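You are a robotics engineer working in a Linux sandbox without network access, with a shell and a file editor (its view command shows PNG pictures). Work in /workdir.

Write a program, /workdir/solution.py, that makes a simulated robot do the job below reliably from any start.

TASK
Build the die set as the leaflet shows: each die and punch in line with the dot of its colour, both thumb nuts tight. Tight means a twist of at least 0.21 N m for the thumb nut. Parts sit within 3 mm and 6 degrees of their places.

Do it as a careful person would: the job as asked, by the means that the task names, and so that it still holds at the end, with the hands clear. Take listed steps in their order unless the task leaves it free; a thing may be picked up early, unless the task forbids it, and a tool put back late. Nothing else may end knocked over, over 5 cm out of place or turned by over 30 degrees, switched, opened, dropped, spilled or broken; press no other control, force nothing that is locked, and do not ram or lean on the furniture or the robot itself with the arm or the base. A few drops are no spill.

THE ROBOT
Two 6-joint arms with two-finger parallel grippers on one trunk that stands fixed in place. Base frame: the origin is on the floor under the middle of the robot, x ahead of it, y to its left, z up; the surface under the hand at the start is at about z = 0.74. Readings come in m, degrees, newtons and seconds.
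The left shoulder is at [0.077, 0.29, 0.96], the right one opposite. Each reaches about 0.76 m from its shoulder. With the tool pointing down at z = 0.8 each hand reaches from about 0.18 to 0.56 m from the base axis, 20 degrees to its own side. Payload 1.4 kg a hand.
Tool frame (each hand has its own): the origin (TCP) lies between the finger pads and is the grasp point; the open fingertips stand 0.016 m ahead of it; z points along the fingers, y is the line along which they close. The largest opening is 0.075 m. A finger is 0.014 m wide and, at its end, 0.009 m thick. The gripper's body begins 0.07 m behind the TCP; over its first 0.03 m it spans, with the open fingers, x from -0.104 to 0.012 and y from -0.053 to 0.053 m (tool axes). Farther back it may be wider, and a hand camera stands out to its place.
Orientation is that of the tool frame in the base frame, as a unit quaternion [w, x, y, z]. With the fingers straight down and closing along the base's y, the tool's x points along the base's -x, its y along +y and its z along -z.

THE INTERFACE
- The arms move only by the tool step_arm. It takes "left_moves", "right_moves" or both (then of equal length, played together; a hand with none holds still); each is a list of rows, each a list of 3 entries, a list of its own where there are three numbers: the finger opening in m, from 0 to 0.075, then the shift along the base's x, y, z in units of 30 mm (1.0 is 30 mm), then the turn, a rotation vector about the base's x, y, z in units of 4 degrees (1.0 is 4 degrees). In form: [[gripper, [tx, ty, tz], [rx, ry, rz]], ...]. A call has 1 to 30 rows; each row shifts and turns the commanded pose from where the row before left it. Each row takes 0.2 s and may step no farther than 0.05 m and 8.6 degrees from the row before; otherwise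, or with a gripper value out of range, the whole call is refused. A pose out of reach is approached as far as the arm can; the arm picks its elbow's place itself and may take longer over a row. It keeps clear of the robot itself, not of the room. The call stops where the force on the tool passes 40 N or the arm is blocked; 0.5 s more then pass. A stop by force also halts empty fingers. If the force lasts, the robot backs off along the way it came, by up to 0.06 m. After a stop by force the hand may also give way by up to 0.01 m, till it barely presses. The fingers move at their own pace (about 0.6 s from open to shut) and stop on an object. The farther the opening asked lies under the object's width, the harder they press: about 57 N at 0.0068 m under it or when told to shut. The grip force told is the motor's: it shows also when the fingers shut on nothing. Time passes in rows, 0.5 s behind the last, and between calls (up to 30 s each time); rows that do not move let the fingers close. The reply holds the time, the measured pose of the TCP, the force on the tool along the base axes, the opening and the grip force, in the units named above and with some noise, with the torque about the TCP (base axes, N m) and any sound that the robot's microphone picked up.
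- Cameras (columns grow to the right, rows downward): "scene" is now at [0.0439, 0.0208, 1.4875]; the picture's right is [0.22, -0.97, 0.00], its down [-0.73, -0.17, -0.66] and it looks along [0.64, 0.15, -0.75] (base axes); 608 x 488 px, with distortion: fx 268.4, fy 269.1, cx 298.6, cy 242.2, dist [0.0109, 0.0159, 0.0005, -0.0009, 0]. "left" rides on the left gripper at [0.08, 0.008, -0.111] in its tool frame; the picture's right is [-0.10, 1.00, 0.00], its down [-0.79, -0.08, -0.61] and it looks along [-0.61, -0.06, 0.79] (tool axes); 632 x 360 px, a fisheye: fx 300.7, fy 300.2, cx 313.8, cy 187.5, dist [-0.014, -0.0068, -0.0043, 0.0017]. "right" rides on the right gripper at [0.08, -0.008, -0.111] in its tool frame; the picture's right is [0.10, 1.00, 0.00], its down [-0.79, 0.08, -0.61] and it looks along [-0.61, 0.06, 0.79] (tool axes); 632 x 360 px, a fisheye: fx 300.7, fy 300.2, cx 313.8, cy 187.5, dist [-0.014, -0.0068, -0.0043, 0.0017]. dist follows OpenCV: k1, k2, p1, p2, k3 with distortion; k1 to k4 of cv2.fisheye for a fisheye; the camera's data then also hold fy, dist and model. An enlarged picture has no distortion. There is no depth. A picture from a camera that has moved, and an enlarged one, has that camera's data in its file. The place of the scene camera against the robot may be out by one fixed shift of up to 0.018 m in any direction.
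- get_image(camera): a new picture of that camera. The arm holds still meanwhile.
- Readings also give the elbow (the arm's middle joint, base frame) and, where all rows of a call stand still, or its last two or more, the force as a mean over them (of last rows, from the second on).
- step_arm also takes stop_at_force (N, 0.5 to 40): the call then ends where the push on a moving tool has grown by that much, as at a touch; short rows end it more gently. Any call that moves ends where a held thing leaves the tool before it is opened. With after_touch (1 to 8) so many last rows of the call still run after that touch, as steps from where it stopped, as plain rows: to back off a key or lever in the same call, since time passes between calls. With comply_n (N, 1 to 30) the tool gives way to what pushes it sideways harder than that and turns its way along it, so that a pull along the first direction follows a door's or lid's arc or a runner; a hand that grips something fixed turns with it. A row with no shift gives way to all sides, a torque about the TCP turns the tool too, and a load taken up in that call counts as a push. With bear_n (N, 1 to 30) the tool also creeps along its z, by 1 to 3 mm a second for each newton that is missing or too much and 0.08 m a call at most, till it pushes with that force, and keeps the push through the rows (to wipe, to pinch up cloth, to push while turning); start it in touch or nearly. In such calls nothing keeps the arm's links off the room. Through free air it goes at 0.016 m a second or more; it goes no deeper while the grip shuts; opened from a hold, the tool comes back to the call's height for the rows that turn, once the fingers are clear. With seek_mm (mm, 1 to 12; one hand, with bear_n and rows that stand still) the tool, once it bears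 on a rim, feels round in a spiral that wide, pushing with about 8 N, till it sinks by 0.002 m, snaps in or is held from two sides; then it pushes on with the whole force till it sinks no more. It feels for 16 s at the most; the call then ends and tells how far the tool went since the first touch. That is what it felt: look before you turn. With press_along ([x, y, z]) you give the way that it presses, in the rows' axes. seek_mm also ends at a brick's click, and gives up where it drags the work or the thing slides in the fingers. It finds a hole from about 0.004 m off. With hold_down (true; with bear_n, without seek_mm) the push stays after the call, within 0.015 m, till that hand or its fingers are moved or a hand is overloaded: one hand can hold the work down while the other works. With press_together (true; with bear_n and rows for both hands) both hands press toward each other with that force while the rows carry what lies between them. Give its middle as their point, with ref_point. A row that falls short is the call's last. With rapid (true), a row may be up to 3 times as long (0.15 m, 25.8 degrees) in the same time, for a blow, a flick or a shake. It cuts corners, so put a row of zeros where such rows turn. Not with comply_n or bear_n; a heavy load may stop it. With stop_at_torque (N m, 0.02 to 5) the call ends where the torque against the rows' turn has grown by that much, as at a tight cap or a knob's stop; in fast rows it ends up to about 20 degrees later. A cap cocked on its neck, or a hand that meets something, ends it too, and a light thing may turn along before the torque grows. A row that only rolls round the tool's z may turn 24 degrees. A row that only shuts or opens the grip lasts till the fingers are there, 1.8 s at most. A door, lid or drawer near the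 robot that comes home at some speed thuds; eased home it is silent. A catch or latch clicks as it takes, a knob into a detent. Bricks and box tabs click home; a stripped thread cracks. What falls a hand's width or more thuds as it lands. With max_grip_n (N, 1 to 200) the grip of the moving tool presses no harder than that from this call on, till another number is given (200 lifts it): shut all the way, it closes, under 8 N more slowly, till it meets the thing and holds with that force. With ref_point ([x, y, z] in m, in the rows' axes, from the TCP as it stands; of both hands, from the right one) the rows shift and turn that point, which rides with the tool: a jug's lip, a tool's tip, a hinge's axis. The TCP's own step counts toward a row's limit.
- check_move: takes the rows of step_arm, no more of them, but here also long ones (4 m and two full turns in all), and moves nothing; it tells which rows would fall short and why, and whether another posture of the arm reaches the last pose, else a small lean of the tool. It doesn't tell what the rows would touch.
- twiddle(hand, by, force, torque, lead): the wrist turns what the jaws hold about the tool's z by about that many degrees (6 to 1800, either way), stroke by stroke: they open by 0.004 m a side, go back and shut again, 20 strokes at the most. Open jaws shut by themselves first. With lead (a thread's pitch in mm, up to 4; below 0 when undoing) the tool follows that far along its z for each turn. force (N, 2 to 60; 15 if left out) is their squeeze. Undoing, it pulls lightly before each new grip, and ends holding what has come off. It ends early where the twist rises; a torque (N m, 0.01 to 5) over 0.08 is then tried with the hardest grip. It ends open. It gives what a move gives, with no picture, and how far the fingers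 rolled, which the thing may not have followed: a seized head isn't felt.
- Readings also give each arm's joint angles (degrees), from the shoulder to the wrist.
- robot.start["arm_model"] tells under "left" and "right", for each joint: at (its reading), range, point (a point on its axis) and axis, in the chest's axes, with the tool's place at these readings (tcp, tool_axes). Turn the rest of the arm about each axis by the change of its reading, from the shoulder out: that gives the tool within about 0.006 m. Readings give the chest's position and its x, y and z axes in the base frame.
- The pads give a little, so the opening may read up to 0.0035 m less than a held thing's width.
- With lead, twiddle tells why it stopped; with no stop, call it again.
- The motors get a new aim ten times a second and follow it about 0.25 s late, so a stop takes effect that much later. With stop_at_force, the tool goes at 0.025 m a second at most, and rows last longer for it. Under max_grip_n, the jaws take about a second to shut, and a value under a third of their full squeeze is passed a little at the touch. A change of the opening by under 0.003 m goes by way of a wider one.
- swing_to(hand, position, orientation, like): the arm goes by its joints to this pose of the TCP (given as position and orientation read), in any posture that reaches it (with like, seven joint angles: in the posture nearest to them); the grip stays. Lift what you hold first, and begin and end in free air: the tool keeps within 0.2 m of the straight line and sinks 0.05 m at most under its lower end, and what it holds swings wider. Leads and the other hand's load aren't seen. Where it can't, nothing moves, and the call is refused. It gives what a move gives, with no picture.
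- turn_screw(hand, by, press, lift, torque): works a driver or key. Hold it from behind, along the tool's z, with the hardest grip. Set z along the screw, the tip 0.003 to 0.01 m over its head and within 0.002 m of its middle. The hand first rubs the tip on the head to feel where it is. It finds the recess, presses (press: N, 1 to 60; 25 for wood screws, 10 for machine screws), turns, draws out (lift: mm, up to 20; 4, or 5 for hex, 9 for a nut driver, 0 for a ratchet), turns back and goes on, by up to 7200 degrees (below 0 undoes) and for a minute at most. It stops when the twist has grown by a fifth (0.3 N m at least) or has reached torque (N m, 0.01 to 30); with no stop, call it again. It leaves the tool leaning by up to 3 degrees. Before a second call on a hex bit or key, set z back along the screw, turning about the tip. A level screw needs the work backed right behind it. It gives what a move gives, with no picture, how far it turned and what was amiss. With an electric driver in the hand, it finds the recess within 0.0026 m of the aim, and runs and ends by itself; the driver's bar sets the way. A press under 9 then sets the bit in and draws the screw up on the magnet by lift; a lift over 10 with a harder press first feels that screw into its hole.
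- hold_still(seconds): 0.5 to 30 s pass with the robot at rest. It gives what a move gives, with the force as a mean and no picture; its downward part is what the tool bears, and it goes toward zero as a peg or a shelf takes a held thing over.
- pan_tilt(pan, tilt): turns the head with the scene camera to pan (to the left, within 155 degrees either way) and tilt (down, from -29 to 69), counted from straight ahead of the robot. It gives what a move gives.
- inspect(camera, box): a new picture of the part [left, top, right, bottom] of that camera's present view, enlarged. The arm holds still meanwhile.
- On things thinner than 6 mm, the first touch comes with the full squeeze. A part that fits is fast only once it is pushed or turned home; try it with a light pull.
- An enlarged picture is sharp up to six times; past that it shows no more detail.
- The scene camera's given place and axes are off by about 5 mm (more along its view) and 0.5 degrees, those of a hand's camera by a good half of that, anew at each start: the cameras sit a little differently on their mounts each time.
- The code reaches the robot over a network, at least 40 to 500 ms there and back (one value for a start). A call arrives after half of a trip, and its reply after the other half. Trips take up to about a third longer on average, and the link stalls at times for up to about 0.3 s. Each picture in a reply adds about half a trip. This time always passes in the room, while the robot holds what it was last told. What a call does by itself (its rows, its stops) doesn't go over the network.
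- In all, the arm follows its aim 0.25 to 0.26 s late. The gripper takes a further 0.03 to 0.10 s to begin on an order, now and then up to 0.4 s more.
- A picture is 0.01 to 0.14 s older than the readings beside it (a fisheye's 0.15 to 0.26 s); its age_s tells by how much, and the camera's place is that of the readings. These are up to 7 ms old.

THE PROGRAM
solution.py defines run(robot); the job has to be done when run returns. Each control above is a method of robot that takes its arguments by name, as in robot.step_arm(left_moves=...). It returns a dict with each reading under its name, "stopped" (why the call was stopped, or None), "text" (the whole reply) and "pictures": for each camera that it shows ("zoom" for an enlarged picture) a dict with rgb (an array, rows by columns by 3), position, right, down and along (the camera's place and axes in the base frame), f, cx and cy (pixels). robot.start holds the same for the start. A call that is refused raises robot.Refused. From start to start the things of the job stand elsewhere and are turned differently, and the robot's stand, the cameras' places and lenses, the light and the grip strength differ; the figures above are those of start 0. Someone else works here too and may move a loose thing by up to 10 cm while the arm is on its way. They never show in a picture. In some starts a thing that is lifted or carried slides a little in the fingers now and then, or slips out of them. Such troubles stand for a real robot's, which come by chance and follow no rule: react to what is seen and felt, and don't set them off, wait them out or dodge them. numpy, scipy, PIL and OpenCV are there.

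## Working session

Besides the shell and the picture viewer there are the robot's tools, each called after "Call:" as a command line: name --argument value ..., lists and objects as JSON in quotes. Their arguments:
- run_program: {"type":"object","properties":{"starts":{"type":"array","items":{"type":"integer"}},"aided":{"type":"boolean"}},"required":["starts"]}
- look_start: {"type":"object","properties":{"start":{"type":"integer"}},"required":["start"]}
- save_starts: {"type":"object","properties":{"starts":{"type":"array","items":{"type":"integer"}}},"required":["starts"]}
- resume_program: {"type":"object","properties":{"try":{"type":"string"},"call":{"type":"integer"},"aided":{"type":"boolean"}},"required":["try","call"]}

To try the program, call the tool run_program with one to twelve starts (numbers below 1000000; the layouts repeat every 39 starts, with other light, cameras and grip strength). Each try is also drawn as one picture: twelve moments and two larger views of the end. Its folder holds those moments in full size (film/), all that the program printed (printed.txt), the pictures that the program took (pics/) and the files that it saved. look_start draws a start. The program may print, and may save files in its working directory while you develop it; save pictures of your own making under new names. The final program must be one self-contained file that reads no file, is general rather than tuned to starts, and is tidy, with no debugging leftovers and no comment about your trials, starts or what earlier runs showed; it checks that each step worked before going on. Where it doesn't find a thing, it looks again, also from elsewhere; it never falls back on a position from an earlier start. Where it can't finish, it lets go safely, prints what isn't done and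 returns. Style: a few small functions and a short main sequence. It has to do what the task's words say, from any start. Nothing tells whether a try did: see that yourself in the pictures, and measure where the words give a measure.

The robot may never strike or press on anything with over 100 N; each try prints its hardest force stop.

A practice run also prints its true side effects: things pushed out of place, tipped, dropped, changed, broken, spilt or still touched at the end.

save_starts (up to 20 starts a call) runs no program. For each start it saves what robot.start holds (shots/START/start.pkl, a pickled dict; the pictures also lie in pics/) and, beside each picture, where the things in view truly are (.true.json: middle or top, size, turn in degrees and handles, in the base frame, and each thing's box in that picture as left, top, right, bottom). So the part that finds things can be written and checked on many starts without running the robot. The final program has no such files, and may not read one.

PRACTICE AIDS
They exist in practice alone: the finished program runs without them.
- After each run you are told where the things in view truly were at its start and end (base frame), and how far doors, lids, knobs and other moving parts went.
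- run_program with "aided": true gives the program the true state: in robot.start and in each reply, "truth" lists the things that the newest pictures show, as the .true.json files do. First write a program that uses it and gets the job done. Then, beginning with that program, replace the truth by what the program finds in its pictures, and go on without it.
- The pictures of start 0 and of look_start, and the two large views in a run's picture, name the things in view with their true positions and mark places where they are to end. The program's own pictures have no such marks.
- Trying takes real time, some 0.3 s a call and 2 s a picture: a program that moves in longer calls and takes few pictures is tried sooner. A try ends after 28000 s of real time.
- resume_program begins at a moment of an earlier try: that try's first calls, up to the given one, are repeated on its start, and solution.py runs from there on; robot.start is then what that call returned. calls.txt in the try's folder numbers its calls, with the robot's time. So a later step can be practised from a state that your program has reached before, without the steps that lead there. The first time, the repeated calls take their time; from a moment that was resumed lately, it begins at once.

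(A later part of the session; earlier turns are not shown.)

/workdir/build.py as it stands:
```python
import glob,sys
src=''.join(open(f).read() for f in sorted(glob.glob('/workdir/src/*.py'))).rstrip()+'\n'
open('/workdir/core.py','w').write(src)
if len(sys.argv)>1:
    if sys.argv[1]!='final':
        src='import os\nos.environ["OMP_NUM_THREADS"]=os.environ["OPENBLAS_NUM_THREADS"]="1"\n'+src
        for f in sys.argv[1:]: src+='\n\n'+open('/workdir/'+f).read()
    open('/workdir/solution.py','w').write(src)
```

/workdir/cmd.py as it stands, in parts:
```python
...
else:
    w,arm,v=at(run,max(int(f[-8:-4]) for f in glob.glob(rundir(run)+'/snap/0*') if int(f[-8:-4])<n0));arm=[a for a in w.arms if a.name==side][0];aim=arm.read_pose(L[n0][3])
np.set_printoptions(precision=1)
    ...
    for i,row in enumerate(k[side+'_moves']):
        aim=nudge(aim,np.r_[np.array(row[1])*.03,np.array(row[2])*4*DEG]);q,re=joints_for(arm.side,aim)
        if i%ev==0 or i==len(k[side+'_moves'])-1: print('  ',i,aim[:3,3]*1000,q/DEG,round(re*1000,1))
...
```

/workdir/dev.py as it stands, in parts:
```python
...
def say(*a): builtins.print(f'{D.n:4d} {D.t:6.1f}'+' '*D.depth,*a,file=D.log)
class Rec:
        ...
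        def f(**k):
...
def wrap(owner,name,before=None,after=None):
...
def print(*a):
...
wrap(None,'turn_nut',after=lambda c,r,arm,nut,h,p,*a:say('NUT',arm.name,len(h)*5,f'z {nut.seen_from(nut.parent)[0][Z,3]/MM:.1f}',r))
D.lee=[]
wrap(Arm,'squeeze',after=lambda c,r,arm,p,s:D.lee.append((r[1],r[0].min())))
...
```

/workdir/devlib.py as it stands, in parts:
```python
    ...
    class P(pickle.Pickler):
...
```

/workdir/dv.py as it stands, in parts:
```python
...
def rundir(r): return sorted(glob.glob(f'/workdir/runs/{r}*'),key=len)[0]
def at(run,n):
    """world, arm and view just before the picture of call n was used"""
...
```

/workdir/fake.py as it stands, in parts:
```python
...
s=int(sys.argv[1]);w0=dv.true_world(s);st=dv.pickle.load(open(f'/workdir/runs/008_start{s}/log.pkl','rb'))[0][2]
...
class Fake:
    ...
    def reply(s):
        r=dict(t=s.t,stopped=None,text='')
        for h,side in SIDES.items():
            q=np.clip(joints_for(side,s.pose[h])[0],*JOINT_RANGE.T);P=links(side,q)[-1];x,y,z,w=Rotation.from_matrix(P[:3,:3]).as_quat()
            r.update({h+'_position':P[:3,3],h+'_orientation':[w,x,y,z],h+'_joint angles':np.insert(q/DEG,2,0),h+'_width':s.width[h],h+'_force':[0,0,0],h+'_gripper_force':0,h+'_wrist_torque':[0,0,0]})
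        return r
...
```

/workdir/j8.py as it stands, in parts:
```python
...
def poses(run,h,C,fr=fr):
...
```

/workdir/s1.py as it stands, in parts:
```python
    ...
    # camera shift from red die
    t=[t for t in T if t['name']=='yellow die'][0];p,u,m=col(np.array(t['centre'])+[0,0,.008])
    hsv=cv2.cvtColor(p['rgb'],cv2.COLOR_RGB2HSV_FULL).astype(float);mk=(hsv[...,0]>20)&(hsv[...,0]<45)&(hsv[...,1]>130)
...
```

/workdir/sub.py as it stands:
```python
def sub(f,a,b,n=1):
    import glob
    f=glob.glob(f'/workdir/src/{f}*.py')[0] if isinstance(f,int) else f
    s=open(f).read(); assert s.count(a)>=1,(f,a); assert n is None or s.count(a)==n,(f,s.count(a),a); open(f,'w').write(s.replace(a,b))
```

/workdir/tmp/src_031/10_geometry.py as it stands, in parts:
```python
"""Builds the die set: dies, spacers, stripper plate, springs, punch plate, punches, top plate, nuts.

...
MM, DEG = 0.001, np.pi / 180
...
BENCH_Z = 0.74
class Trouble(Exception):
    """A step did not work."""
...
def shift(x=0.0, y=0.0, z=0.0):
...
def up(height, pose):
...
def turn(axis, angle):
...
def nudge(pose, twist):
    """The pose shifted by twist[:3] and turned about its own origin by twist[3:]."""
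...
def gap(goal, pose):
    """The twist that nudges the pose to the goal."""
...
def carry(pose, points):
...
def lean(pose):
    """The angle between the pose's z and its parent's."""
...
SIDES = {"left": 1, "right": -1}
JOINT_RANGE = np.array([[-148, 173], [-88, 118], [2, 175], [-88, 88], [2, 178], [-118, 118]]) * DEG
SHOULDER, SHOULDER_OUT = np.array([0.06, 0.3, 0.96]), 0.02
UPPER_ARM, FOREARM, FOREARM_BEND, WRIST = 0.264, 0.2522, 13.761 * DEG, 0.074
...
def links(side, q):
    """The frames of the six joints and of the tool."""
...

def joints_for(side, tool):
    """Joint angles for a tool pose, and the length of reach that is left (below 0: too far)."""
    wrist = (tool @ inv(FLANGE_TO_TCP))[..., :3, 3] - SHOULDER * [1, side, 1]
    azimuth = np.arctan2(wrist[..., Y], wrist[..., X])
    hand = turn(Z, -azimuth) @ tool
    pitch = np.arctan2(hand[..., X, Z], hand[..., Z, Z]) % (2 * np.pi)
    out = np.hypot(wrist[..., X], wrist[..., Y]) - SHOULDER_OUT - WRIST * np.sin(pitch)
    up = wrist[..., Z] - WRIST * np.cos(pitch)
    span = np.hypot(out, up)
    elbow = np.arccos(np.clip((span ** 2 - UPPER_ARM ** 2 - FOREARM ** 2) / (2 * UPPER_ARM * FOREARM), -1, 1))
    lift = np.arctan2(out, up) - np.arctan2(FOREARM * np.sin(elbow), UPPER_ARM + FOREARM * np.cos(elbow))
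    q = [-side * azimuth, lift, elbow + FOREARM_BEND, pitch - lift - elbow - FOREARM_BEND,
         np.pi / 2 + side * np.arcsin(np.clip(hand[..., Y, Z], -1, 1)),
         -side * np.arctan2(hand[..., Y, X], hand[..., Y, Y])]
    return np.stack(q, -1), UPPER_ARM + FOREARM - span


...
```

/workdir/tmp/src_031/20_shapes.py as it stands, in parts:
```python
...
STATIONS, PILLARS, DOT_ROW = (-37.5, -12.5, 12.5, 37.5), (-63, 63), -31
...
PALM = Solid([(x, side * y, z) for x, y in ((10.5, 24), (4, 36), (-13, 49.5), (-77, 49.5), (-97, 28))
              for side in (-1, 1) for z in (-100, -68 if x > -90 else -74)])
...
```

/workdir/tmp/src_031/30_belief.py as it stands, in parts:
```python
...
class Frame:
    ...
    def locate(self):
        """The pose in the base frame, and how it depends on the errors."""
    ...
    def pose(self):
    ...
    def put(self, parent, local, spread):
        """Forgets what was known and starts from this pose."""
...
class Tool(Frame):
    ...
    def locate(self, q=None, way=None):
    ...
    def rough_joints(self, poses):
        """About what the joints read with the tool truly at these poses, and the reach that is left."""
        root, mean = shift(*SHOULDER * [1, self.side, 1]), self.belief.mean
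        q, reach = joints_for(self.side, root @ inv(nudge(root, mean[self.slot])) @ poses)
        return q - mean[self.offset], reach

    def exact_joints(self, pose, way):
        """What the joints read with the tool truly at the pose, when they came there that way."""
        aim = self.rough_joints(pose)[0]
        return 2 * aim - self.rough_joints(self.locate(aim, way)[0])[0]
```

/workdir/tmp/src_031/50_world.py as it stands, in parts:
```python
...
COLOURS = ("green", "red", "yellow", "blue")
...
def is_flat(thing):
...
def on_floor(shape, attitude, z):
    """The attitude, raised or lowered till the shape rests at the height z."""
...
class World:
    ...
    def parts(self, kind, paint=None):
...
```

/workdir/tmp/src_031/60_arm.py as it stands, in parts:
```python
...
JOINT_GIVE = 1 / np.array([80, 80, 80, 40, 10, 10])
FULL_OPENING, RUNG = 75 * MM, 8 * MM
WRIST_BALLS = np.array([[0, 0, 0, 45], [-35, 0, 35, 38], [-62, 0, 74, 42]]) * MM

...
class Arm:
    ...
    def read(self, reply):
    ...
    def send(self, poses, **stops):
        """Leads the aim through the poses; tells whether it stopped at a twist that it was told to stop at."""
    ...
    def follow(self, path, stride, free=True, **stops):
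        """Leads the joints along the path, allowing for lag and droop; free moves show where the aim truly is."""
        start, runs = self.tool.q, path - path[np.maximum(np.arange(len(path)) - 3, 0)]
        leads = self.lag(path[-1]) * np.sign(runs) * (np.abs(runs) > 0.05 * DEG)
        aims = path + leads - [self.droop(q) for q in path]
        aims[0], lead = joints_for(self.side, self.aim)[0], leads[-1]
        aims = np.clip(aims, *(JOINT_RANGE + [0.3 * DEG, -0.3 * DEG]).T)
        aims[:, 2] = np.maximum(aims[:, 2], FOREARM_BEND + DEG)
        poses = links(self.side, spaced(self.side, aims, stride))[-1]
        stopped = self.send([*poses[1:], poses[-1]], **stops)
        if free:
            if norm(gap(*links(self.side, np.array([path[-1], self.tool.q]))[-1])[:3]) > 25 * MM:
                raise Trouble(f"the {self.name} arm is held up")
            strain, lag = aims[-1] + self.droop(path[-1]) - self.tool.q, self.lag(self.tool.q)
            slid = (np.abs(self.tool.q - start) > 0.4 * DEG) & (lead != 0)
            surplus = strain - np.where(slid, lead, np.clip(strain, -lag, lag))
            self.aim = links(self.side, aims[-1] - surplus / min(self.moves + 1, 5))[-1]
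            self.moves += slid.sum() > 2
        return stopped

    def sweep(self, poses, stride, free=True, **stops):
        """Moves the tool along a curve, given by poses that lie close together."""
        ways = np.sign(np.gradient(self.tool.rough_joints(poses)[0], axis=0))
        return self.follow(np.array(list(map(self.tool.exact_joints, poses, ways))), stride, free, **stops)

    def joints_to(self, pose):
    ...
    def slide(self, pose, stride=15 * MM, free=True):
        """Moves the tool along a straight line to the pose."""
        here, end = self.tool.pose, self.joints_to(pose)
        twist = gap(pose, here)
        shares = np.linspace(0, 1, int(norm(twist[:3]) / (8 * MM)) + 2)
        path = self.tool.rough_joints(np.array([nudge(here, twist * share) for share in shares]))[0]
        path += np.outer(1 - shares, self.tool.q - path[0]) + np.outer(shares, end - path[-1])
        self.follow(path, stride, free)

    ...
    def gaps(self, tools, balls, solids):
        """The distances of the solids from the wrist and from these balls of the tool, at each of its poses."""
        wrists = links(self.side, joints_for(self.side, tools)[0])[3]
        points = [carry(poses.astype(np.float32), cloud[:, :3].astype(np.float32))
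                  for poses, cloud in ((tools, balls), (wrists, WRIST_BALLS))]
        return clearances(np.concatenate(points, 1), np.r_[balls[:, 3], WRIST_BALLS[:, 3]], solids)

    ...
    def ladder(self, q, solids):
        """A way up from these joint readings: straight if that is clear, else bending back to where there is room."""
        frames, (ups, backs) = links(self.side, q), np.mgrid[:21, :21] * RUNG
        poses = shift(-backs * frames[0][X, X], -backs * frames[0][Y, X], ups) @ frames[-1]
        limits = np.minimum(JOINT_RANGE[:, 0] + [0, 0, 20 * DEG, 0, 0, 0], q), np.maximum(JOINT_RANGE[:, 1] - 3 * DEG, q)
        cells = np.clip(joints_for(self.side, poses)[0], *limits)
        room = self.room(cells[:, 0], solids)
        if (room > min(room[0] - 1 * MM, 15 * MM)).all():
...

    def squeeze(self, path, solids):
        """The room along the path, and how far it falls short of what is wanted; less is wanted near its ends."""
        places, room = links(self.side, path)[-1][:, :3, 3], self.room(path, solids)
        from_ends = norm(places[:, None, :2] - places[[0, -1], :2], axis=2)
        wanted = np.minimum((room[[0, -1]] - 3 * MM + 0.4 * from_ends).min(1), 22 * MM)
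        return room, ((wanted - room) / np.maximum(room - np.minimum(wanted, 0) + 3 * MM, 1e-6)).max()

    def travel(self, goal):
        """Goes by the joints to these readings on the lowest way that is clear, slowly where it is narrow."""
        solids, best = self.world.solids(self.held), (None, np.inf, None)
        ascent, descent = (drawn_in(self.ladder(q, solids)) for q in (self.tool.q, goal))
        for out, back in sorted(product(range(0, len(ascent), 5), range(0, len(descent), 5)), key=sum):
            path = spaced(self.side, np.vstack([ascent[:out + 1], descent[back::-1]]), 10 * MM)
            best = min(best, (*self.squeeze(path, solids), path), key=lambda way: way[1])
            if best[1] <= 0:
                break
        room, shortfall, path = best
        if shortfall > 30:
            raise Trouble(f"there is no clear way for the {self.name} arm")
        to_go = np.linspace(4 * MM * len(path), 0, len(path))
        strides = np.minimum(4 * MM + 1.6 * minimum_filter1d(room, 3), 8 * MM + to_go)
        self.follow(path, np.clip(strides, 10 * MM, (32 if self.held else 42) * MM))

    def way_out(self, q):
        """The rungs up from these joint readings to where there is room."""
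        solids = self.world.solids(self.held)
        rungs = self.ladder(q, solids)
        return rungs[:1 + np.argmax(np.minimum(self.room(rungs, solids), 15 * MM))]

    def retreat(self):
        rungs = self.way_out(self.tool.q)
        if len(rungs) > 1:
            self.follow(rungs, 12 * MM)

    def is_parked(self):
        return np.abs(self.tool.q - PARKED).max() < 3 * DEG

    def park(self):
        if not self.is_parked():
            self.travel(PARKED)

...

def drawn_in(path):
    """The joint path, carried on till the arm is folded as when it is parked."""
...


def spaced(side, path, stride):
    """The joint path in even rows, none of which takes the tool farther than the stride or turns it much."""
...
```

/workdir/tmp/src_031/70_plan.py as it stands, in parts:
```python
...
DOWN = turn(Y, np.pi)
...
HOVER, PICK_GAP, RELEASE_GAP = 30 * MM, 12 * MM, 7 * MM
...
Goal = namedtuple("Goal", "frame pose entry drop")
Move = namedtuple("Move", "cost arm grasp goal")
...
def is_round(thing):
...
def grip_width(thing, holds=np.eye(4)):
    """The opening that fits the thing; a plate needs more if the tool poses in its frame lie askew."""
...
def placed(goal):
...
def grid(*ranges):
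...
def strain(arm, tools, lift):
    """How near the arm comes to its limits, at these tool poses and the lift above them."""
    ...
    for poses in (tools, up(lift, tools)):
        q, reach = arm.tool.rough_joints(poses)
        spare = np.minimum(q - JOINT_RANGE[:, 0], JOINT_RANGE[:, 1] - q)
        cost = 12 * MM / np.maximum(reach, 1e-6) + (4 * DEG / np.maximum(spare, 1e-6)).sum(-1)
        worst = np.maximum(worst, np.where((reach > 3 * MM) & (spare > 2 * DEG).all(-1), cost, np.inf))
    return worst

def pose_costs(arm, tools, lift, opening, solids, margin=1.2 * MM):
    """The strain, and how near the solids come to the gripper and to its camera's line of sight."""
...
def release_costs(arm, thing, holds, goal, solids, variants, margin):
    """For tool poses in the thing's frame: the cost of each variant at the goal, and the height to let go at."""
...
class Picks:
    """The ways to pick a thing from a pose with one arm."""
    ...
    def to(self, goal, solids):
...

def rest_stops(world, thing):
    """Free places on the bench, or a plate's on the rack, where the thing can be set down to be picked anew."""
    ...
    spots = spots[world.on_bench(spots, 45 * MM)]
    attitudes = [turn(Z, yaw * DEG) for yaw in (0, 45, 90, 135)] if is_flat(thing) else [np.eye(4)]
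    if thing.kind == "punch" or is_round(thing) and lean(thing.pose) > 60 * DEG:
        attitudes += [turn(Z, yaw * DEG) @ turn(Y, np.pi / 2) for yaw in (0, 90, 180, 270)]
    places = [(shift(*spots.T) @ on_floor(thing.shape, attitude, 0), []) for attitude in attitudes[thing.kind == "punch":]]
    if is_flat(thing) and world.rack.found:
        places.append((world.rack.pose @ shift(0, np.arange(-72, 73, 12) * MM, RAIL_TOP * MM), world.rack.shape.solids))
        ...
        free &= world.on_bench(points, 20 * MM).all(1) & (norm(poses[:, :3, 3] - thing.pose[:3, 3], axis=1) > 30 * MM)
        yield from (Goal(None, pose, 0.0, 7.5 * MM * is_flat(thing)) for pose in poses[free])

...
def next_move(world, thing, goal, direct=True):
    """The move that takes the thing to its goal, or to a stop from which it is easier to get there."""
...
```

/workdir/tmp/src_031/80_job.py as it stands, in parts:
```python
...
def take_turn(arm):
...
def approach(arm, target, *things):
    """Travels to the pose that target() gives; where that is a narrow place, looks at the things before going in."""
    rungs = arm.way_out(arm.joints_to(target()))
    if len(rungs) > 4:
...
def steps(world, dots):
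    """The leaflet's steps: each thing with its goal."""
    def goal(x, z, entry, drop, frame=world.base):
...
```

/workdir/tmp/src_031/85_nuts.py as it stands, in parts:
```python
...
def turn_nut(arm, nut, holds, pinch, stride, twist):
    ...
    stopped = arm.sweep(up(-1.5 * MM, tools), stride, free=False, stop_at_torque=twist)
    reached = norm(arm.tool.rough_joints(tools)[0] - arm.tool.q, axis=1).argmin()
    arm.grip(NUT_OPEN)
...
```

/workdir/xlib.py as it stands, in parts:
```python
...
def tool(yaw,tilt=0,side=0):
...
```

```bash
cd /workdir && cat > tmp/e.py <<'E'
from sub import sub
sub(10,'[-88, 118], [2, 175]','[-88, 118], [29, 175]')
sub(10,'JOINT_RANGE = np','# The elbow is kept bent: a straight arm follows badly and misjudges forces.\nJOINT_RANGE = np')
sub(10,'''def joints_for(side, tool):
    """Joint angles for a tool pose, and the length of reach that is left (below 0: too far)."""''','''def joints_for(side, tool, least_bend=FOREARM_BEND):
    """Joint angles for a tool pose; one that is out of reach is approached till the elbow has its least bend."""''')
sub(10,'''    span = np.hypot(out, up)
    elbow = np.arccos(np.clip((span ** 2 - UPPER_ARM ** 2 - FOREARM ** 2) / (2 * UPPER_ARM * FOREARM), -1, 1))
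''','''    stretch = (out ** 2 + up ** 2 - UPPER_ARM ** 2 - FOREARM ** 2) / (2 * UPPER_ARM * FOREARM)
    elbow = np.arccos(np.clip(stretch, -1, np.cos(least_bend - FOREARM_BEND)))
''')
sub(10,'return np.stack(q, -1), UPPER_ARM + FOREARM - span','return np.stack(q, -1)')
sub(30,'''truly at these poses, and the reach that is left."""''','''truly at these poses."""''')
sub(30,'''        q, reach = joints_for(self.side, root @ inv(nudge(root, mean[self.slot])) @ poses)
        return q - mean[self.offset], reach''','''        return joints_for(self.side, root @ inv(nudge(root, mean[self.slot])) @ poses) - mean[self.offset]''')
sub(30,'self.rough_joints(pose)[0]','self.rough_joints(pose)')
sub(30,'self.locate(aim, way)[0])[0]','self.locate(aim, way)[0])')
sub(60,'joints_for(self.side, self.aim)[0]','joints_for(self.side, self.aim)')
sub(60,'rough_joints(poses)[0]','rough_joints(poses)')
sub(60,'for share in shares]))[0]','for share in shares]))')
sub(60,'joints_for(self.side, tools)[0])[3]','joints_for(self.side, tools))[3]')
sub(60,'        aims[:, 2] = np.maximum(aims[:, 2], FOREARM_BEND + DEG)\n','')
sub(60,'[-35, 0, 35, 38], [-62, 0, 74, 42]])','[-35, 0, 35, 38], [-76, -12, 74, 36], [-76, 12, 74, 36]])')
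sub(85,'rough_joints(tools)[0]','rough_joints(tools)')
sub(70,'''        q, reach = arm.tool.rough_joints(poses)
        spare = np.minimum(q - JOINT_RANGE[:, 0], JOINT_RANGE[:, 1] - q)
        cost = 12 * MM / np.maximum(reach, 1e-6) + (4 * DEG / np.maximum(spare, 1e-6)).sum(-1)
        worst = np.maximum(worst, np.where((reach > 3 * MM) & (spare > 2 * DEG).all(-1), cost, np.inf))''','''        q = arm.tool.rough_joints(poses)
        spare = np.minimum(q - JOINT_RANGE[:, 0], JOINT_RANGE[:, 1] - q)
        cost = (np.array([4, 4, 12, 4, 4, 4]) * DEG / np.maximum(spare, 1e-6)).sum(-1)
        worst = np.maximum(worst, np.where((spare > 2 * DEG).all(-1), cost, np.inf))''')
sub(60,'''        limits = np.minimum(JOINT_RANGE[:, 0] + [0, 0, 20 * DEG, 0, 0, 0], q), np.maximum(JOINT_RANGE[:, 1] - 3 * DEG, q)
        cells = np.clip(joints_for(self.side, poses)[0], *limits)''','''        least, most = np.minimum(JOINT_RANGE[:, 0] + 6 * DEG, q), np.maximum(JOINT_RANGE[:, 1] - 3 * DEG, q)
        cells = np.clip(joints_for(self.side, poses, least[2]), least, most)''')
sub(60,'''            if norm(gap(*links(self.side, np.array([path[-1], self.tool.q]))[-1])[:3]) > 25 * MM:
                raise Trouble(f"the {self.name} arm is held up")
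''','''            wanted, reached = links(self.side, np.array([path[-1], self.tool.q]))[-1]
            if norm(gap(wanted, reached)[:3]) > (14 if self.moves > 1 else 25) * MM:
                self.send([reached])
                raise Trouble(f"the {self.name} arm is held up")
''')
old=open('src/60_arm.py').read();a=old.index('    def squeeze(');b=old.index('    def is_parked(')
new='''    def squeeze(self, path, solids):
        """The room that is wanted along the path, which is less near its ends, and the room that there is."""
        places, room = links(self.side, path)[-1][:, :3, 3], self.room(path, solids)
        from_ends = norm(places[:, None, :2] - places[[0, -1], :2], axis=2)
        return np.minimum((room[[0, -1]] - 3 * MM + 0.4 * from_ends).min(1), 22 * MM), room

    def eased(self, path, solids):
        """The path, bent at random where it is narrowest while that helps, and the room along it."""
        (wanted, room), rng = self.squeeze(path, solids), np.random.default_rng(0)
        rows, wanted = np.arange(len(path)), np.minimum(wanted + 2 * MM, 8 * MM)
        for _ in range(500):
            lacks = shortfall(wanted, room)
            if lacks.max() < 0.3:
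                break
            middle = rng.choice(rows, p=lacks / lacks.sum())
            knots = np.clip(middle + rng.integers(2, 9, 3) * [-1, 0, 1], 0, rows[-1])
            bump = np.interp(rows, knots, [0, np.diff(knots).min(), 0], 0, 0)
            bent, moved, its_room = path + np.outer(bump, rng.normal(size=6) * BENDS), bump > 0, room.copy()
            if moved.any() and (np.abs(bent - JOINT_RANGE.mean(1)) < np.ptp(JOINT_RANGE, axis=1) / 2)[moved].all():
                its_room[moved] = self.room(bent[moved], solids)
                if shortfall(wanted, its_room).sum() + kinks(bent) < lacks.sum() + kinks(path):
                    path, room = bent, its_room
        return path, room

    def thread(self, path, solids):
        """Follows the path, slowly where it is narrow."""
        path, room = self.eased(path, solids)
        if room.min() < min(room[0] - 1 * MM, room[-1] - 1 * MM, 1.5 * MM):
            raise Trouble(f"there is no clear way for the {self.name} arm")
        to_go = np.linspace(4 * MM * len(path), 0, len(path))
        strides = np.minimum(4 * MM + 1.6 * minimum_filter1d(room, 3), 8 * MM + to_go)
        self.follow(path, np.clip(strides, 7 * MM, (32 if self.held else 42) * MM))

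    def travel(self, goal):
        """Goes by the joints to these readings on the lowest way that is clear."""
        solids, best = self.world.solids(self.held), (np.inf, None)
        ascent, descent = (drawn_in(self.ladder(q, solids)) for q in (self.tool.q, goal))
        for out, back in sorted(product(range(0, len(ascent), 5), range(0, len(descent), 5)), key=sum):
            if best[0] > 0.02 * (out + back):
                path = spaced(self.side, np.vstack([ascent[:out + 1], descent[back::-1]]), 10 * MM)
                cost = shortfall(*self.squeeze(path, solids)).max() + 0.02 * (out + back)
                best = min(best, (cost, path), key=lambda way: way[0])
        self.thread(best[1], solids)

    def way_out(self, q, solids):
        """The rungs up from these joint readings to where there is room."""
        rungs = self.ladder(q, solids)
        return rungs[:1 + np.argmax(np.minimum(self.room(rungs, solids), 15 * MM))]

    def retreat(self):
        solids = self.world.solids(self.held)
        rungs = self.way_out(self.tool.q, solids)
        if len(rungs) > 1:
            self.thread(rungs, solids)

'''
open('src/60_arm.py','w').write(old[:a]+new+old[b:])
sub(60,'''def drawn_in(path):''','''def shortfall(wanted, room):
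    """How badly the room falls short of what is wanted."""
    lack = np.maximum(wanted - room, 0)
    return lack / np.maximum(room - np.minimum(wanted, 0) + 3 * MM, 1 * MM)


def kinks(path):
    return 0.004 * np.sum((np.diff(path, 2, axis=0) / BENDS) ** 2)


def drawn_in(path):''')
sub(60,'FULL_OPENING, RUNG =','BENDS = np.array([0.1, 0.15, 0.25, 0.5, 0.5, 0.8]) * DEG\nFULL_OPENING, RUNG =')
sub(80,'arm.way_out(arm.joints_to(target()))','arm.way_out(arm.joints_to(target()), arm.world.solids(arm.held))')
sub('fake.py','joints_for(side,s.pose[h])[0]','joints_for(side,s.pose[h])')
sub('cmd.py','q,re=joints_for(arm.side,aim)','q=joints_for(arm.side,aim);re=0')
old=open('dev.py').read();a=old.index('D.lee=[]')
open('dev.py','w').write(old[:a]+'''def _ez(c,r,arm,p,s):
    if c[1:-1].min(initial=1)<5*MM and c.min()<min(c[0],c[-1])-.5*MM or r[0] is not p: say(f'leeway {c.min()/MM:.1f} room {r[1].min()/MM:.1f} ends {c[0]/MM:.1f} {c[-1]/MM:.1f} bent',np.abs(r[0]-p).max(0)/DEG)
wrap(Arm,'eased',lambda arm,p,s:arm.room(p,s),_ez)
''')
E
python tmp/e.py && python build.py && cat > tmp/a.py <<'E'
from dv import *
np.set_printoptions(precision=1)
w,arm,v=at('031_start11',343);sp=min(w.parts('spring'),key=lambda t:t.pose[1,3]);S=w.solids(sp)
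for e in (0,1):
    t=time.time();P=Picks(arm,sp,sp.pose,S,e);print(e,P.costs,time.time()-t)
    for h,c in list(zip(P.holds,P.costs))[:12]:
        t=time.time();q=arm.tool.rough_joints(up(.03,sp.pose@h));R=arm.way_out(q,w.solids(None));t1=time.time();r0=arm.room(R,w.solids(None));p,r=arm.eased(R,w.solids(None))
        print(f'{c:.1f} tilt {np.degrees(np.arcsin(-h[2,0])):.0f} roll {np.degrees(np.arcsin(h[2,1])):.0f}',q/DEG,len(R),f'{r0[0]*1000:.1f} {r0.min()*1000:.1f} -> {r.min()*1000:.1f}',np.abs(p-R).max(0)/DEG,f'{t1-t:.2f} {time.time()-t1:.1f}s')
E
python tmp/a.py
```

```text
0 [] 0.04771709442138672
1 [12.4 13.3 17.1 17.1 17.1 17.1 19.1] 0.08768177032470703
12.4 tilt 53 roll -18 [  5.4  61.2  69.4   1.9  55.1 -45.2] 8 1.3 -0.6 -> 1.3 [0.4 0.2 0.2 1.7 0.8 2.9] 0.25 0.1s
13.3 tilt 55 roll -18 [  4.   62.5  68.6   1.   49.5 -47.1] 8 9.2 0.2 -> 6.9 [0.2 0.2 0.8 1.7 0.7 7.1] 0.17 0.2s
17.1 tilt 50 roll -24 [  5.4  60.5  72.8  -2.1  54.  -51.5] 7 10.4 6.8 -> 6.8 [0. 0. 0. 0. 0. 0.] 0.21 0.0s
17.1 tilt 43 roll -24 [  7.7  60.9  66.4   9.6  62.3 -53.8] 5 4.4 4.4 -> 4.4 [0. 0. 0. 0. 0. 0.] 0.18 0.0s
17.1 tilt 45 roll -24 [  6.2  61.7  66.2   9.   56.6 -56.4] 5 5.5 5.4 -> 5.4 [0. 0. 0. 0. 0. 0.] 0.19 0.0s
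17.1 tilt 48 roll -24 [  6.9  59.5  73.2  -1.2  59.9 -49.4] 7 0.9 0.9 -> 0.9 [0. 0. 0. 0. 0. 0.] 0.18 0.0s
19.1 tilt 52 roll -24 [  3.9  62.   71.3  -2.2  48.1 -53.6] 2 12.2 12.2 -> 12.2 [0. 0. 0. 0. 0. 0.] 0.17 0.0s
```

```bash
cd /workdir && cat > tmp/e.py <<'E'
from sub import sub
sub(10,'from functools import','from copy import copy\nfrom functools import')
sub(60,'(self.width if self.held else max(self.opening, self.width))','(self.width if self.held else self.opening)')
sub(70,'''        self.arm, self.thing = arm, thing
        if arm.held is thing and pose is None:''','''        self.arm, self.thing, self.hovers = copy(arm), thing, {}
        if arm.held is thing and pose is None:''') if 0 else None
sub(70,'''        self.arm, self.thing = arm, thing
''','''        self.arm, self.thing, self.untried = arm, thing, {}
''')
sub(70,'''        self.holds, self.costs = variants[order, costs[order].argmin(1)], costs[order].min(1)
''','''        self.holds, self.costs = variants[order, costs[order].argmin(1)], costs[order].min(1)
        if solids:
            self.untried = dict(enumerate(up(lift, pose @ self.holds)))

    def way_cost(self, number, solids):
        """What the narrowness of the way to a grasp adds to its cost."""
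        probe = copy(self.arm)
        probe.held, probe.opening = None, grip_width(self.thing, self.holds[number]) + PICK_GAP
        rungs = probe.way_out(probe.tool.rough_joints(self.untried.pop(number)), solids)
        room = probe.eased(rungs, solids)[1].min()
        return (6 * MM / room) ** 2 if room > 1.5 * MM else np.inf
''')
sub(70,'''        costs = self.costs + release_costs(''','''        costs = release_costs(''')
sub(70,'''        return Move(costs.min(), self.arm, self.holds[costs.argmin()], goal)
''','''        while (best := (self.costs + costs).argmin()) in self.untried and self.costs[best] + costs[best] < np.inf:
            self.costs[best] += self.way_cost(best, solids)
        return Move(self.costs[best] + costs[best], self.arm, self.holds[best], goal)
''')
sub(70,'''    for count, hope in enumerate(hopes[:12]):
        if hope.cost < best.cost and (count < 4 or best.cost > 25):''','''    for count, hope in enumerate(hopes):
        if hope.cost < best.cost and count < 2 + best.cost / 4:''')
sub(70,'''def pose_costs(arm, tools, lift, opening, solids, margin=1.2 * MM):
    """The strain, and how near the solids come to the gripper and to its camera's line of sight."""
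    costs = strain(arm, tools, lift)
    if solids is None:
        return costs
''','''def pose_costs(arm, tools, lift, opening, solids, margin=1.2 * MM):
    """The strain, and how near the solids come to the gripper and to its camera's line of sight."""
    costs = strain(arm, tools, lift)
    if solids is None:
        return np.where(carry(tools, PALM.corners)[..., Z].min(-1) > BENCH_Z + margin, costs, np.inf)
''')
sub(80,'''    costs, heights = release_costs(arm, thing, hold[None], goal, arm.world.solids(thing), variants, 0.3 * MM)
    best = costs[0].argmin()
    if costs[0, best] == np.inf:
        raise Trouble(f"the {thing} cannot be put down as it is held")
    return goal._replace(pose=goal.pose @ variants[best]), heights[0, best]
''','''    for drop in (goal.drop, goal.drop + 3 * MM):
        (costs,), (heights,) = release_costs(arm, thing, hold[None], goal._replace(drop=drop), arm.world.solids(thing),
                                             variants, 0.3 * MM)
        if costs.min() < np.inf:
            return goal._replace(pose=goal.pose @ variants[costs.argmin()]), heights[costs.argmin()]
    raise Trouble(f"the {thing} cannot be put down as it is held")
''')
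sub(80,'''    for back in np.arange(0, 0.2, 0.02):
        q = arm.joints_to(shift(-back) @ pose)
        if arm.room(q[None], arm.world.solids(None))[0] >= 25 * MM:
            break
    take_turn(arm)
    arm.travel(q)
''','''    backs, ups = grid(np.arange(6) * 20 * MM, np.arange(3) * 20 * MM)
    poses = shift(-backs, 0, ups) @ pose
    room = arm.room(arm.tool.rough_joints(poses), arm.world.solids(None))
    take_turn(arm)
    arm.travel(arm.joints_to(poses[(strain(arm, poses, 0) + (backs + ups - 10 * room) / (20 * MM)).argmin()]))
''')
E
python tmp/e.py && python build.py && cat > tmp/a.py <<'E'
from dv import *
np.set_printoptions(precision=1)
def rep(m,t0): h=m.grasp;print(f'{m.cost:.1f} {m.arm.name} tilt {np.degrees(np.arcsin(-h[2,0])):.0f} roll {np.degrees(np.arcsin(h[2,1])):.0f} skew {np.degrees(np.arcsin(h[0,1])):.0f}',h[:3,3]*1000,m.goal.frame,m.goal.pose[:3,3]*1000,f'L{lean(m.goal.pose)/DEG:.0f} {time.time()-t0:.1f}s')
for run,n in (('031_start11',343),('031_start16',394),('031_start4',356),('031_start8',120),('031_start8',647),('031_start11',503),('031_start2',113)):
    ns=sorted(int(f[-8:-4]) for f in glob.glob(rundir(run)+'/snap/0*'));n=min(ns,key=lambda k:abs(k-n))
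    w,arm,v=at(run,n);dots=dict(zip(COLOURS,STATIONS));t0=time.time()
    t,g=next((t,g) for t,g in steps(w,dots) if not t.fitted)
    if run=='031_start8' and n==120: t,g=[(t,g) for t,g in steps(w,dots) if str(t)=='blue die'][0]
    if run=='031_start11' and n==343: t,g=[(t,g) for t,g in steps(w,dots) if t.kind=='spring' and t.pose[1,3]<0][0]
    if run in('031_start16','031_start4'): t,g=[(t,g) for t,g in steps(w,dots) if t.kind=='punch plate'][0]
    if run=='031_start2': t,g=[(t,g) for t,g in steps(w,dots) if str(t)=='yellow die'][0]
    if arm.held: t,g=[(t,g) for t,g in steps(w,dots) if t is arm.held][0]
    print(run,n,t,end=' ')
    try: rep(next_move(w,t,g,direct=not arm.held),t0)
    except Trouble as e: print(e,time.time()-t0)
E
python tmp/a.py
```

```text
031_start11 343 purple spring Traceback (most recent call last):
  File "/workdir/tmp/a.py", line 14, in <module>
    try: rep(next_move(w,t,g,direct=not arm.held),t0)
             ~~~~~~~~~^^^^^^^^^^^^^^^^^^^^^^^^^^^
  File "/workdir/core.py", line 1497, in next_move
    hopes = sorted((by_way_of(stop, None) for stop in stops), key=lambda move: move.cost)
  File "/workdir/core.py", line 1497, in <genexpr>
    hopes = sorted((by_way_of(stop, None) for stop in stops), key=lambda move: move.cost)
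                    ~~~~~~~~~^^^^^^^^^^^^
  File "/workdir/core.py", line 1488, in by_way_of
    first = cheapest(pick.to(stop, solids) for pick in picks)
  File "/workdir/core.py", line 1445, in cheapest
    return min(moves, key=lambda move: move.cost)
  File "/workdir/core.py", line 1488, in <genexpr>
    first = cheapest(pick.to(stop, solids) for pick in picks)
                     ~~~~~~~^^^^^^^^^^^^^^
  File "/workdir/core.py", line 1440, in to
    self.costs[best] += self.way_cost(best, solids)
                        ~~~~~~~~~~~~~^^^^^^^^^^^^^^
  File "/workdir/core.py", line 1426, in way_cost
    rungs = probe.way_out(probe.tool.rough_joints(self.untried.pop(number)), solids)
  File "/workdir/core.py", line 1209, in way_out
    rungs = self.ladder(q, solids)
  File "/workdir/core.py", line 1152, in ladder
    room = self.room(cells[:, 0], solids)
  File "/workdir/core.py", line 1144, in room
    return self.gaps(self.tool.locate(path[-1], np.zeros(6))[0] @ inv(tools[-1]) @ tools, balls, solids).min(1)
           ~~~~~~~~~^^^^^^^^^^^^^^^^^^^^^^^^^^^^^^^^^^^^^^^^^^^^^^^^^^^^^^^^^^^^^^^^^^^^^^^^^^^^^^^^^^^^
  File "/workdir/core.py", line 1135, in gaps
    return clearances(np.concatenate(points, 1), np.r_[balls[:, 3], WRIST_BALLS[:, 3]], solids)
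  File "/workdir/core.py", line 983, in clearances
    for solid, pose in solids:
                       ^^^^^^
TypeError: 'NoneType' object is not iterable
```

```bash
cd /workdir && cat > tmp/e.py <<'E'
from sub import sub
sub(70,'self.arm, self.thing, self.untried = arm, thing, {}','self.arm, self.thing, self.solids, self.untried = arm, thing, solids, {}')
sub(70,'def way_cost(self, number, solids):','def way_cost(self, number):')
sub(70,'self.untried.pop(number)), solids)','self.untried.pop(number)), self.solids)')
sub(70,'probe.eased(rungs, solids)','probe.eased(rungs, self.solids)')
sub(70,'self.way_cost(best, solids)','self.way_cost(best)')
E
python tmp/e.py && python build.py && python tmp/a.py; cp tmp/a.py t_hard.py
```

```text
031_start11 343 purple spring 17.9 right tilt 55 roll -18 skew -57 [-9. -8. 38.] None [389.9  49.7 740. ] L0 6.5s
031_start16 394 silver punch plate the silver punch plate cannot be reached 0.3661162853240967
031_start4 356 silver punch plate 7.6 left tilt 20 roll -7 skew 0 [11.6  1.7 19. ] silver base [ 0.  0. 80.] L0 0.2s
031_start8 120 blue die 20.4 right tilt 28 roll 18 skew 11 [-5.9 -4.2 34. ] None [256.9  55.7 740. ] L0 13.9s
031_start8 647 black nut 4.1 right tilt 54 roll -0 skew -44 [-7.  -6.8 21.2] None [318.4  84.5 740. ] L0 3.3s
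031_start11 503 red punch 20.3 right tilt 41 roll -0 skew 38 [-5.2  3.9 69.6] silver holder [-60. -22.   7.] L0 0.6s
031_start2 113 yellow die the yellow die cannot be reached 1.8330378532409668
```

```bash
cd /workdir && cat > tmp/a.py <<'E'
from dv import *
np.set_printoptions(precision=1)
ns=sorted(int(f[-8:-4]) for f in glob.glob(rundir('031_start2')+'/snap/0*'));w,arm,v=at('031_start2',113)
t=w.parts('die','yellow')[0];print(t.pose,lean(t.pose)/DEG);S=w.solids(t)
for arm in w.arms:
    P=Picks(arm,t,t.pose,S,0);print(arm.name,P.costs,[round(lean(DOWN@t.pose@h)/DEG) for h in P.holds],[((t.pose@h)[:3,3]*1000).round(1)[2] for h in P.holds])
    stops=[s for s in rest_stops(w,t)];print(len(stops),sum(lean(s.pose)>1 for s in stops))
    L=[s for s in stops if lean(s.pose)>1][::9]
    print([round(P.to(s,None).cost,1) for s in L][:40]);print([round(P.to(s,S).cost,1) for s in L][:40])
E
python tmp/a.py 2>&1 | sed 's/np.float64//g'
```

```text
[[ 1.   0.   0.   0.3]
 [ 0.  -1.  -0.  -0.1]
 [ 0.   0.  -1.   0.8]
 [ 0.   0.   0.   1. ]] 180.0
left [3.3 3.6 3.6 3.8 4.6 4.9 5.  5.9 7.3 9.2] [20, 28, 10, 20, 0, 35, 10, 42, 54, 48] [(760.1), (759.9), (760.0), (760.4), (759.0), (759.5), (759.8), (758.8), (757.1), (758.0)]
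584 466
[(inf), (4.5), (inf), (4.8), (4.3), (4.3), (4.3), (4.4), (inf), (4.3), (inf), (4.3), (inf), (4.3), (inf), (inf), (inf), (4.4), (inf), (inf), (inf), (4.4), (4.7), (inf), (4.6), (inf), (4.8), (inf), (inf), (inf), (inf), (inf), (inf), (inf), (inf), (inf), (inf), (inf), (inf), (inf)]
[(inf), (inf), (inf), (inf), (inf), (inf), (inf), (inf), (inf), (inf), (inf), (inf), (inf), (inf), (inf), (inf), (inf), (inf), (inf), (inf), (inf), (inf), (inf), (inf), (inf), (inf), (inf), (inf), (inf), (inf), (inf), (inf), (inf), (inf), (inf), (inf), (inf), (inf), (inf), (inf)]
right [3.2 3.4 3.5 3.7 4.3 4.8 5.1 6.1 7.5 9.5] [20, 10, 20, 28, 0, 10, 35, 42, 54, 48] [(760.1), (760.0), (760.4), (759.9), (759.0), (759.8), (759.5), (758.8), (757.1), (758.0)]
584 466
[(inf), (inf), (5.7), (4.1), (inf), (inf), (inf), (inf), (4.0), (inf), (4.0), (inf), (4.0), (inf), (4.2), (8.1), (4.1), (inf), (4.4), (5.4), (8.4), (inf), (inf), (inf), (inf), (inf), (inf), (8.8), (inf), (inf), (inf), (inf), (inf), (inf), (inf), (inf), (inf), (inf), (inf), (4.3)]
[(inf), (inf), (inf), (inf), (inf), (inf), (inf), (inf), (inf), (inf), (inf), (inf), (inf), (inf), (inf), (inf), (inf), (inf), (inf), (inf), (inf), (inf), (inf), (inf), (inf), (inf), (inf), (inf), (inf), (inf), (inf), (inf), (inf), (inf), (inf), (inf), (inf), (inf), (inf), (inf)]
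```

```bash
cd /workdir && cat > tmp/e.py <<'E'
from sub import sub
sub(70,'''def rest_stops(world, thing):''','''def rest_attitudes(thing):
    """How a thing may be set down. Near the bench the hand cannot turn it by a full quarter; it falls the last bit."""
    if is_flat(thing):
        return turn(Z, np.arange(0, 180, 45) * DEG)
    upright, lying, overturned = ([78], [90], [102]) if thing.kind == "punch" else ([0], [0, 12, 90], [102])
    leans = (upright, lying, overturned)[round(lean(thing.pose) / (90 * DEG))]
    return [turn(Z, yaw * DEG) @ turn(Y, angle * DEG) for angle in leans for yaw in range(0, 360 if angle else 1, 60)]


def rest_stops(world, thing):''')
sub(70,'''    attitudes = [turn(Z, yaw * DEG) for yaw in (0, 45, 90, 135)] if is_flat(thing) else [np.eye(4)]
    if thing.kind == "punch" or is_round(thing) and lean(thing.pose) > 60 * DEG:
        attitudes += [turn(Z, yaw * DEG) @ turn(Y, np.pi / 2) for yaw in (0, 90, 180, 270)]
    places = [(shift(*spots.T) @ on_floor(thing.shape, attitude, 0), []) for attitude in attitudes[thing.kind == "punch":]]
''','''    places = [(shift(*spots.T) @ on_floor(thing.shape, attitude, 0), []) for attitude in rest_attitudes(thing)]
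''')
sub(70,'Goal(None, pose, 0.0, 7.5 * MM * is_flat(thing))','Goal(None, pose, 0.0, (7.5 if is_flat(thing) else 3 * (lean(pose) > 0)) * MM)')
E
python tmp/e.py; python build.py; python t_hard.py | tail -1; cat > tmp/a.py <<'E'
from dv import *
np.set_printoptions(precision=1)
def rep(m,t0): h=m.grasp;print(f'{m.cost:.1f} {m.arm.name} tilt {np.degrees(np.arcsin(-h[2,0])):.0f} roll {np.degrees(np.arcsin(h[2,1])):.0f}',h[:3,3]*1000,m.goal.frame,m.goal.pose[:3,3]*1000,f'L{lean(m.goal.pose)/DEG:.0f} {time.time()-t0:.1f}s')
for kind in ('die','nut','spring','spacer','punch'):
  for att in (turn(X,np.pi),turn(Z,.3)@turn(Y,np.pi/2),turn(Z,2.2)@turn(Y,np.pi/2)):
    if kind in('spring','spacer') and att[2,2]<-.5: continue
    w,arm,v=at('031_start2',113);dots=dict(zip(COLOURS,STATIONS));w.parts('die','yellow')[0].found=False
    for t,g in steps(w,dots):
        if t.kind==kind and not t.fitted: break
        t.put(g.frame,g.pose,np.zeros(6));t.found=True
    t.put(None,shift(.32,-.087)@on_floor(t.shape,att,.74),np.zeros(6));t.found=True
    print(t,round(lean(att)/DEG))
    for k in range(4):
        t0=time.time()
        try: m=next_move(w,t,g);print('   ',end='');rep(m,t0)
        except Trouble as e: print(e);break
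        if m.goal is g: break
        P=placed(m.goal);a=lean(P);a=round(a/(np.pi/2))*np.pi/2
        t.put(None,P if m.goal.frame else shift(*P[:2,3])@on_floor(t.shape,turn(Z,np.arctan2(P[1,2],P[0,2]))@turn(Y,a),.74),np.zeros(6))
E
python tmp/a.py; cp tmp/a.py t_flip.py
```

```text
031_start2 113 yellow die 68.2 right tilt -54 roll -0 skew 40 [-7.5 -6.3  6.9] None [ 361.3 -408.   754. ] L102 4.4s
yellow die 180
   68.2 right tilt -54 roll -0 [-7.5 -6.3  6.9] None [ 361.3 -408.   754. ] L102 4.5s
   14.1 right tilt 70 roll 0 [-11.2  -0.   20.5] None [415.4 -47.1 741.4] L12 9.0s
   8.3 left tilt 20 roll 0 [ 1.2  3.2 32.1] silver base [12.5  0.  12. ] L0 1.4s
yellow die 90
   14.7 right tilt 70 roll -0 [-11.2   0.   20.5] None [383.  102.4 741.4] L12 8.3s
   8.3 left tilt 20 roll 0 [-3.2  1.2 32.1] silver base [12.5  0.  12. ] L0 1.2s
yellow die 90
   14.1 right tilt 70 roll -0 [-11.2   0.   20.5] None [383.  102.4 741.4] L12 9.1s
   8.3 left tilt 20 roll 0 [-3.2  1.2 32.1] silver base [12.5  0.  12. ] L0 1.9s
black nut 180
   19.1 right tilt -48 roll -0 [-6.3 -5.3 -2. ] None [354.9 -18.1 757.5] L102 4.0s
   8.8 left tilt -36 roll -0 [-7.6 -0.  20.8] silver base [-63.    0.  119.5] L0 0.4s
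black nut 90
   8.0 right tilt 70 roll -0 [-10.9   0.   13.5] None [353.5  71.9 741.9] L12 3.5s
   1.7 left tilt 0 roll 0 [ 0.1  0.5 23.5] silver base [-63.    0.  119.5] L0 0.9s
black nut 90
   8.8 left tilt -42 roll -0 [-8.5 -0.  19.2] silver base [-63.    0.  119.5] L0 0.5s
purple spring 90
   6.1 right tilt 70 roll -0 [-10.9   0.   18.5] None [353.5  71.9 742.1] L12 3.7s
   1.7 left tilt 0 roll 0 [-0.3  0.4 34.5] silver base [-63.   0.  48.] L0 1.1s
purple spring 90
   5.9 right tilt 70 roll -0 [-10.9   0.   18.5] None [353.5  71.9 742.1] L12 10.6s
   1.7 left tilt 0 roll 0 [-0.3  0.4 34.5] silver base [-63.   0.  48.] L0 1.2s
bronze spacer 90
   16.0 right tilt 70 roll -0 [-10.9   0.   10.5] None [383.  102.4 742.2] L12 14.2s
   5.0 left tilt 0 roll 0 [-0.4  0.3 21.5] silver base [-63.   0.  24.] L0 6.4s
bronze spacer 90
   14.4 right tilt 60 roll -0 [-10.8  -0.   12.1] silver base [-63.   0.  24.] L0 24.7s
green punch 180
   27.2 right tilt -54 roll -0 [-7.5 -6.3 43.9] None [354.9 -18.1 759.8] L102 6.9s
   13.8 left tilt -36 roll -0 [-9.8 -0.  65.8] silver punch plate [-37.5   0.  -41. ] L0 5.9s
green punch 90
   18.6 right tilt 90 roll -0 [-11.8  -0.   55.5] None [ 416.4 -107.1  747.2] L90 5.7s
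   13.6 left tilt -42 roll -0 [-10.8   0.   64.2] silver punch plate [-37.5   0.  -41. ] L0 6.1s
green punch 90
   16.7 left tilt -42 roll -0 [-10.8  -0.   64.2] silver punch plate [-37.5   0.  -41. ] L0 7.8s
```

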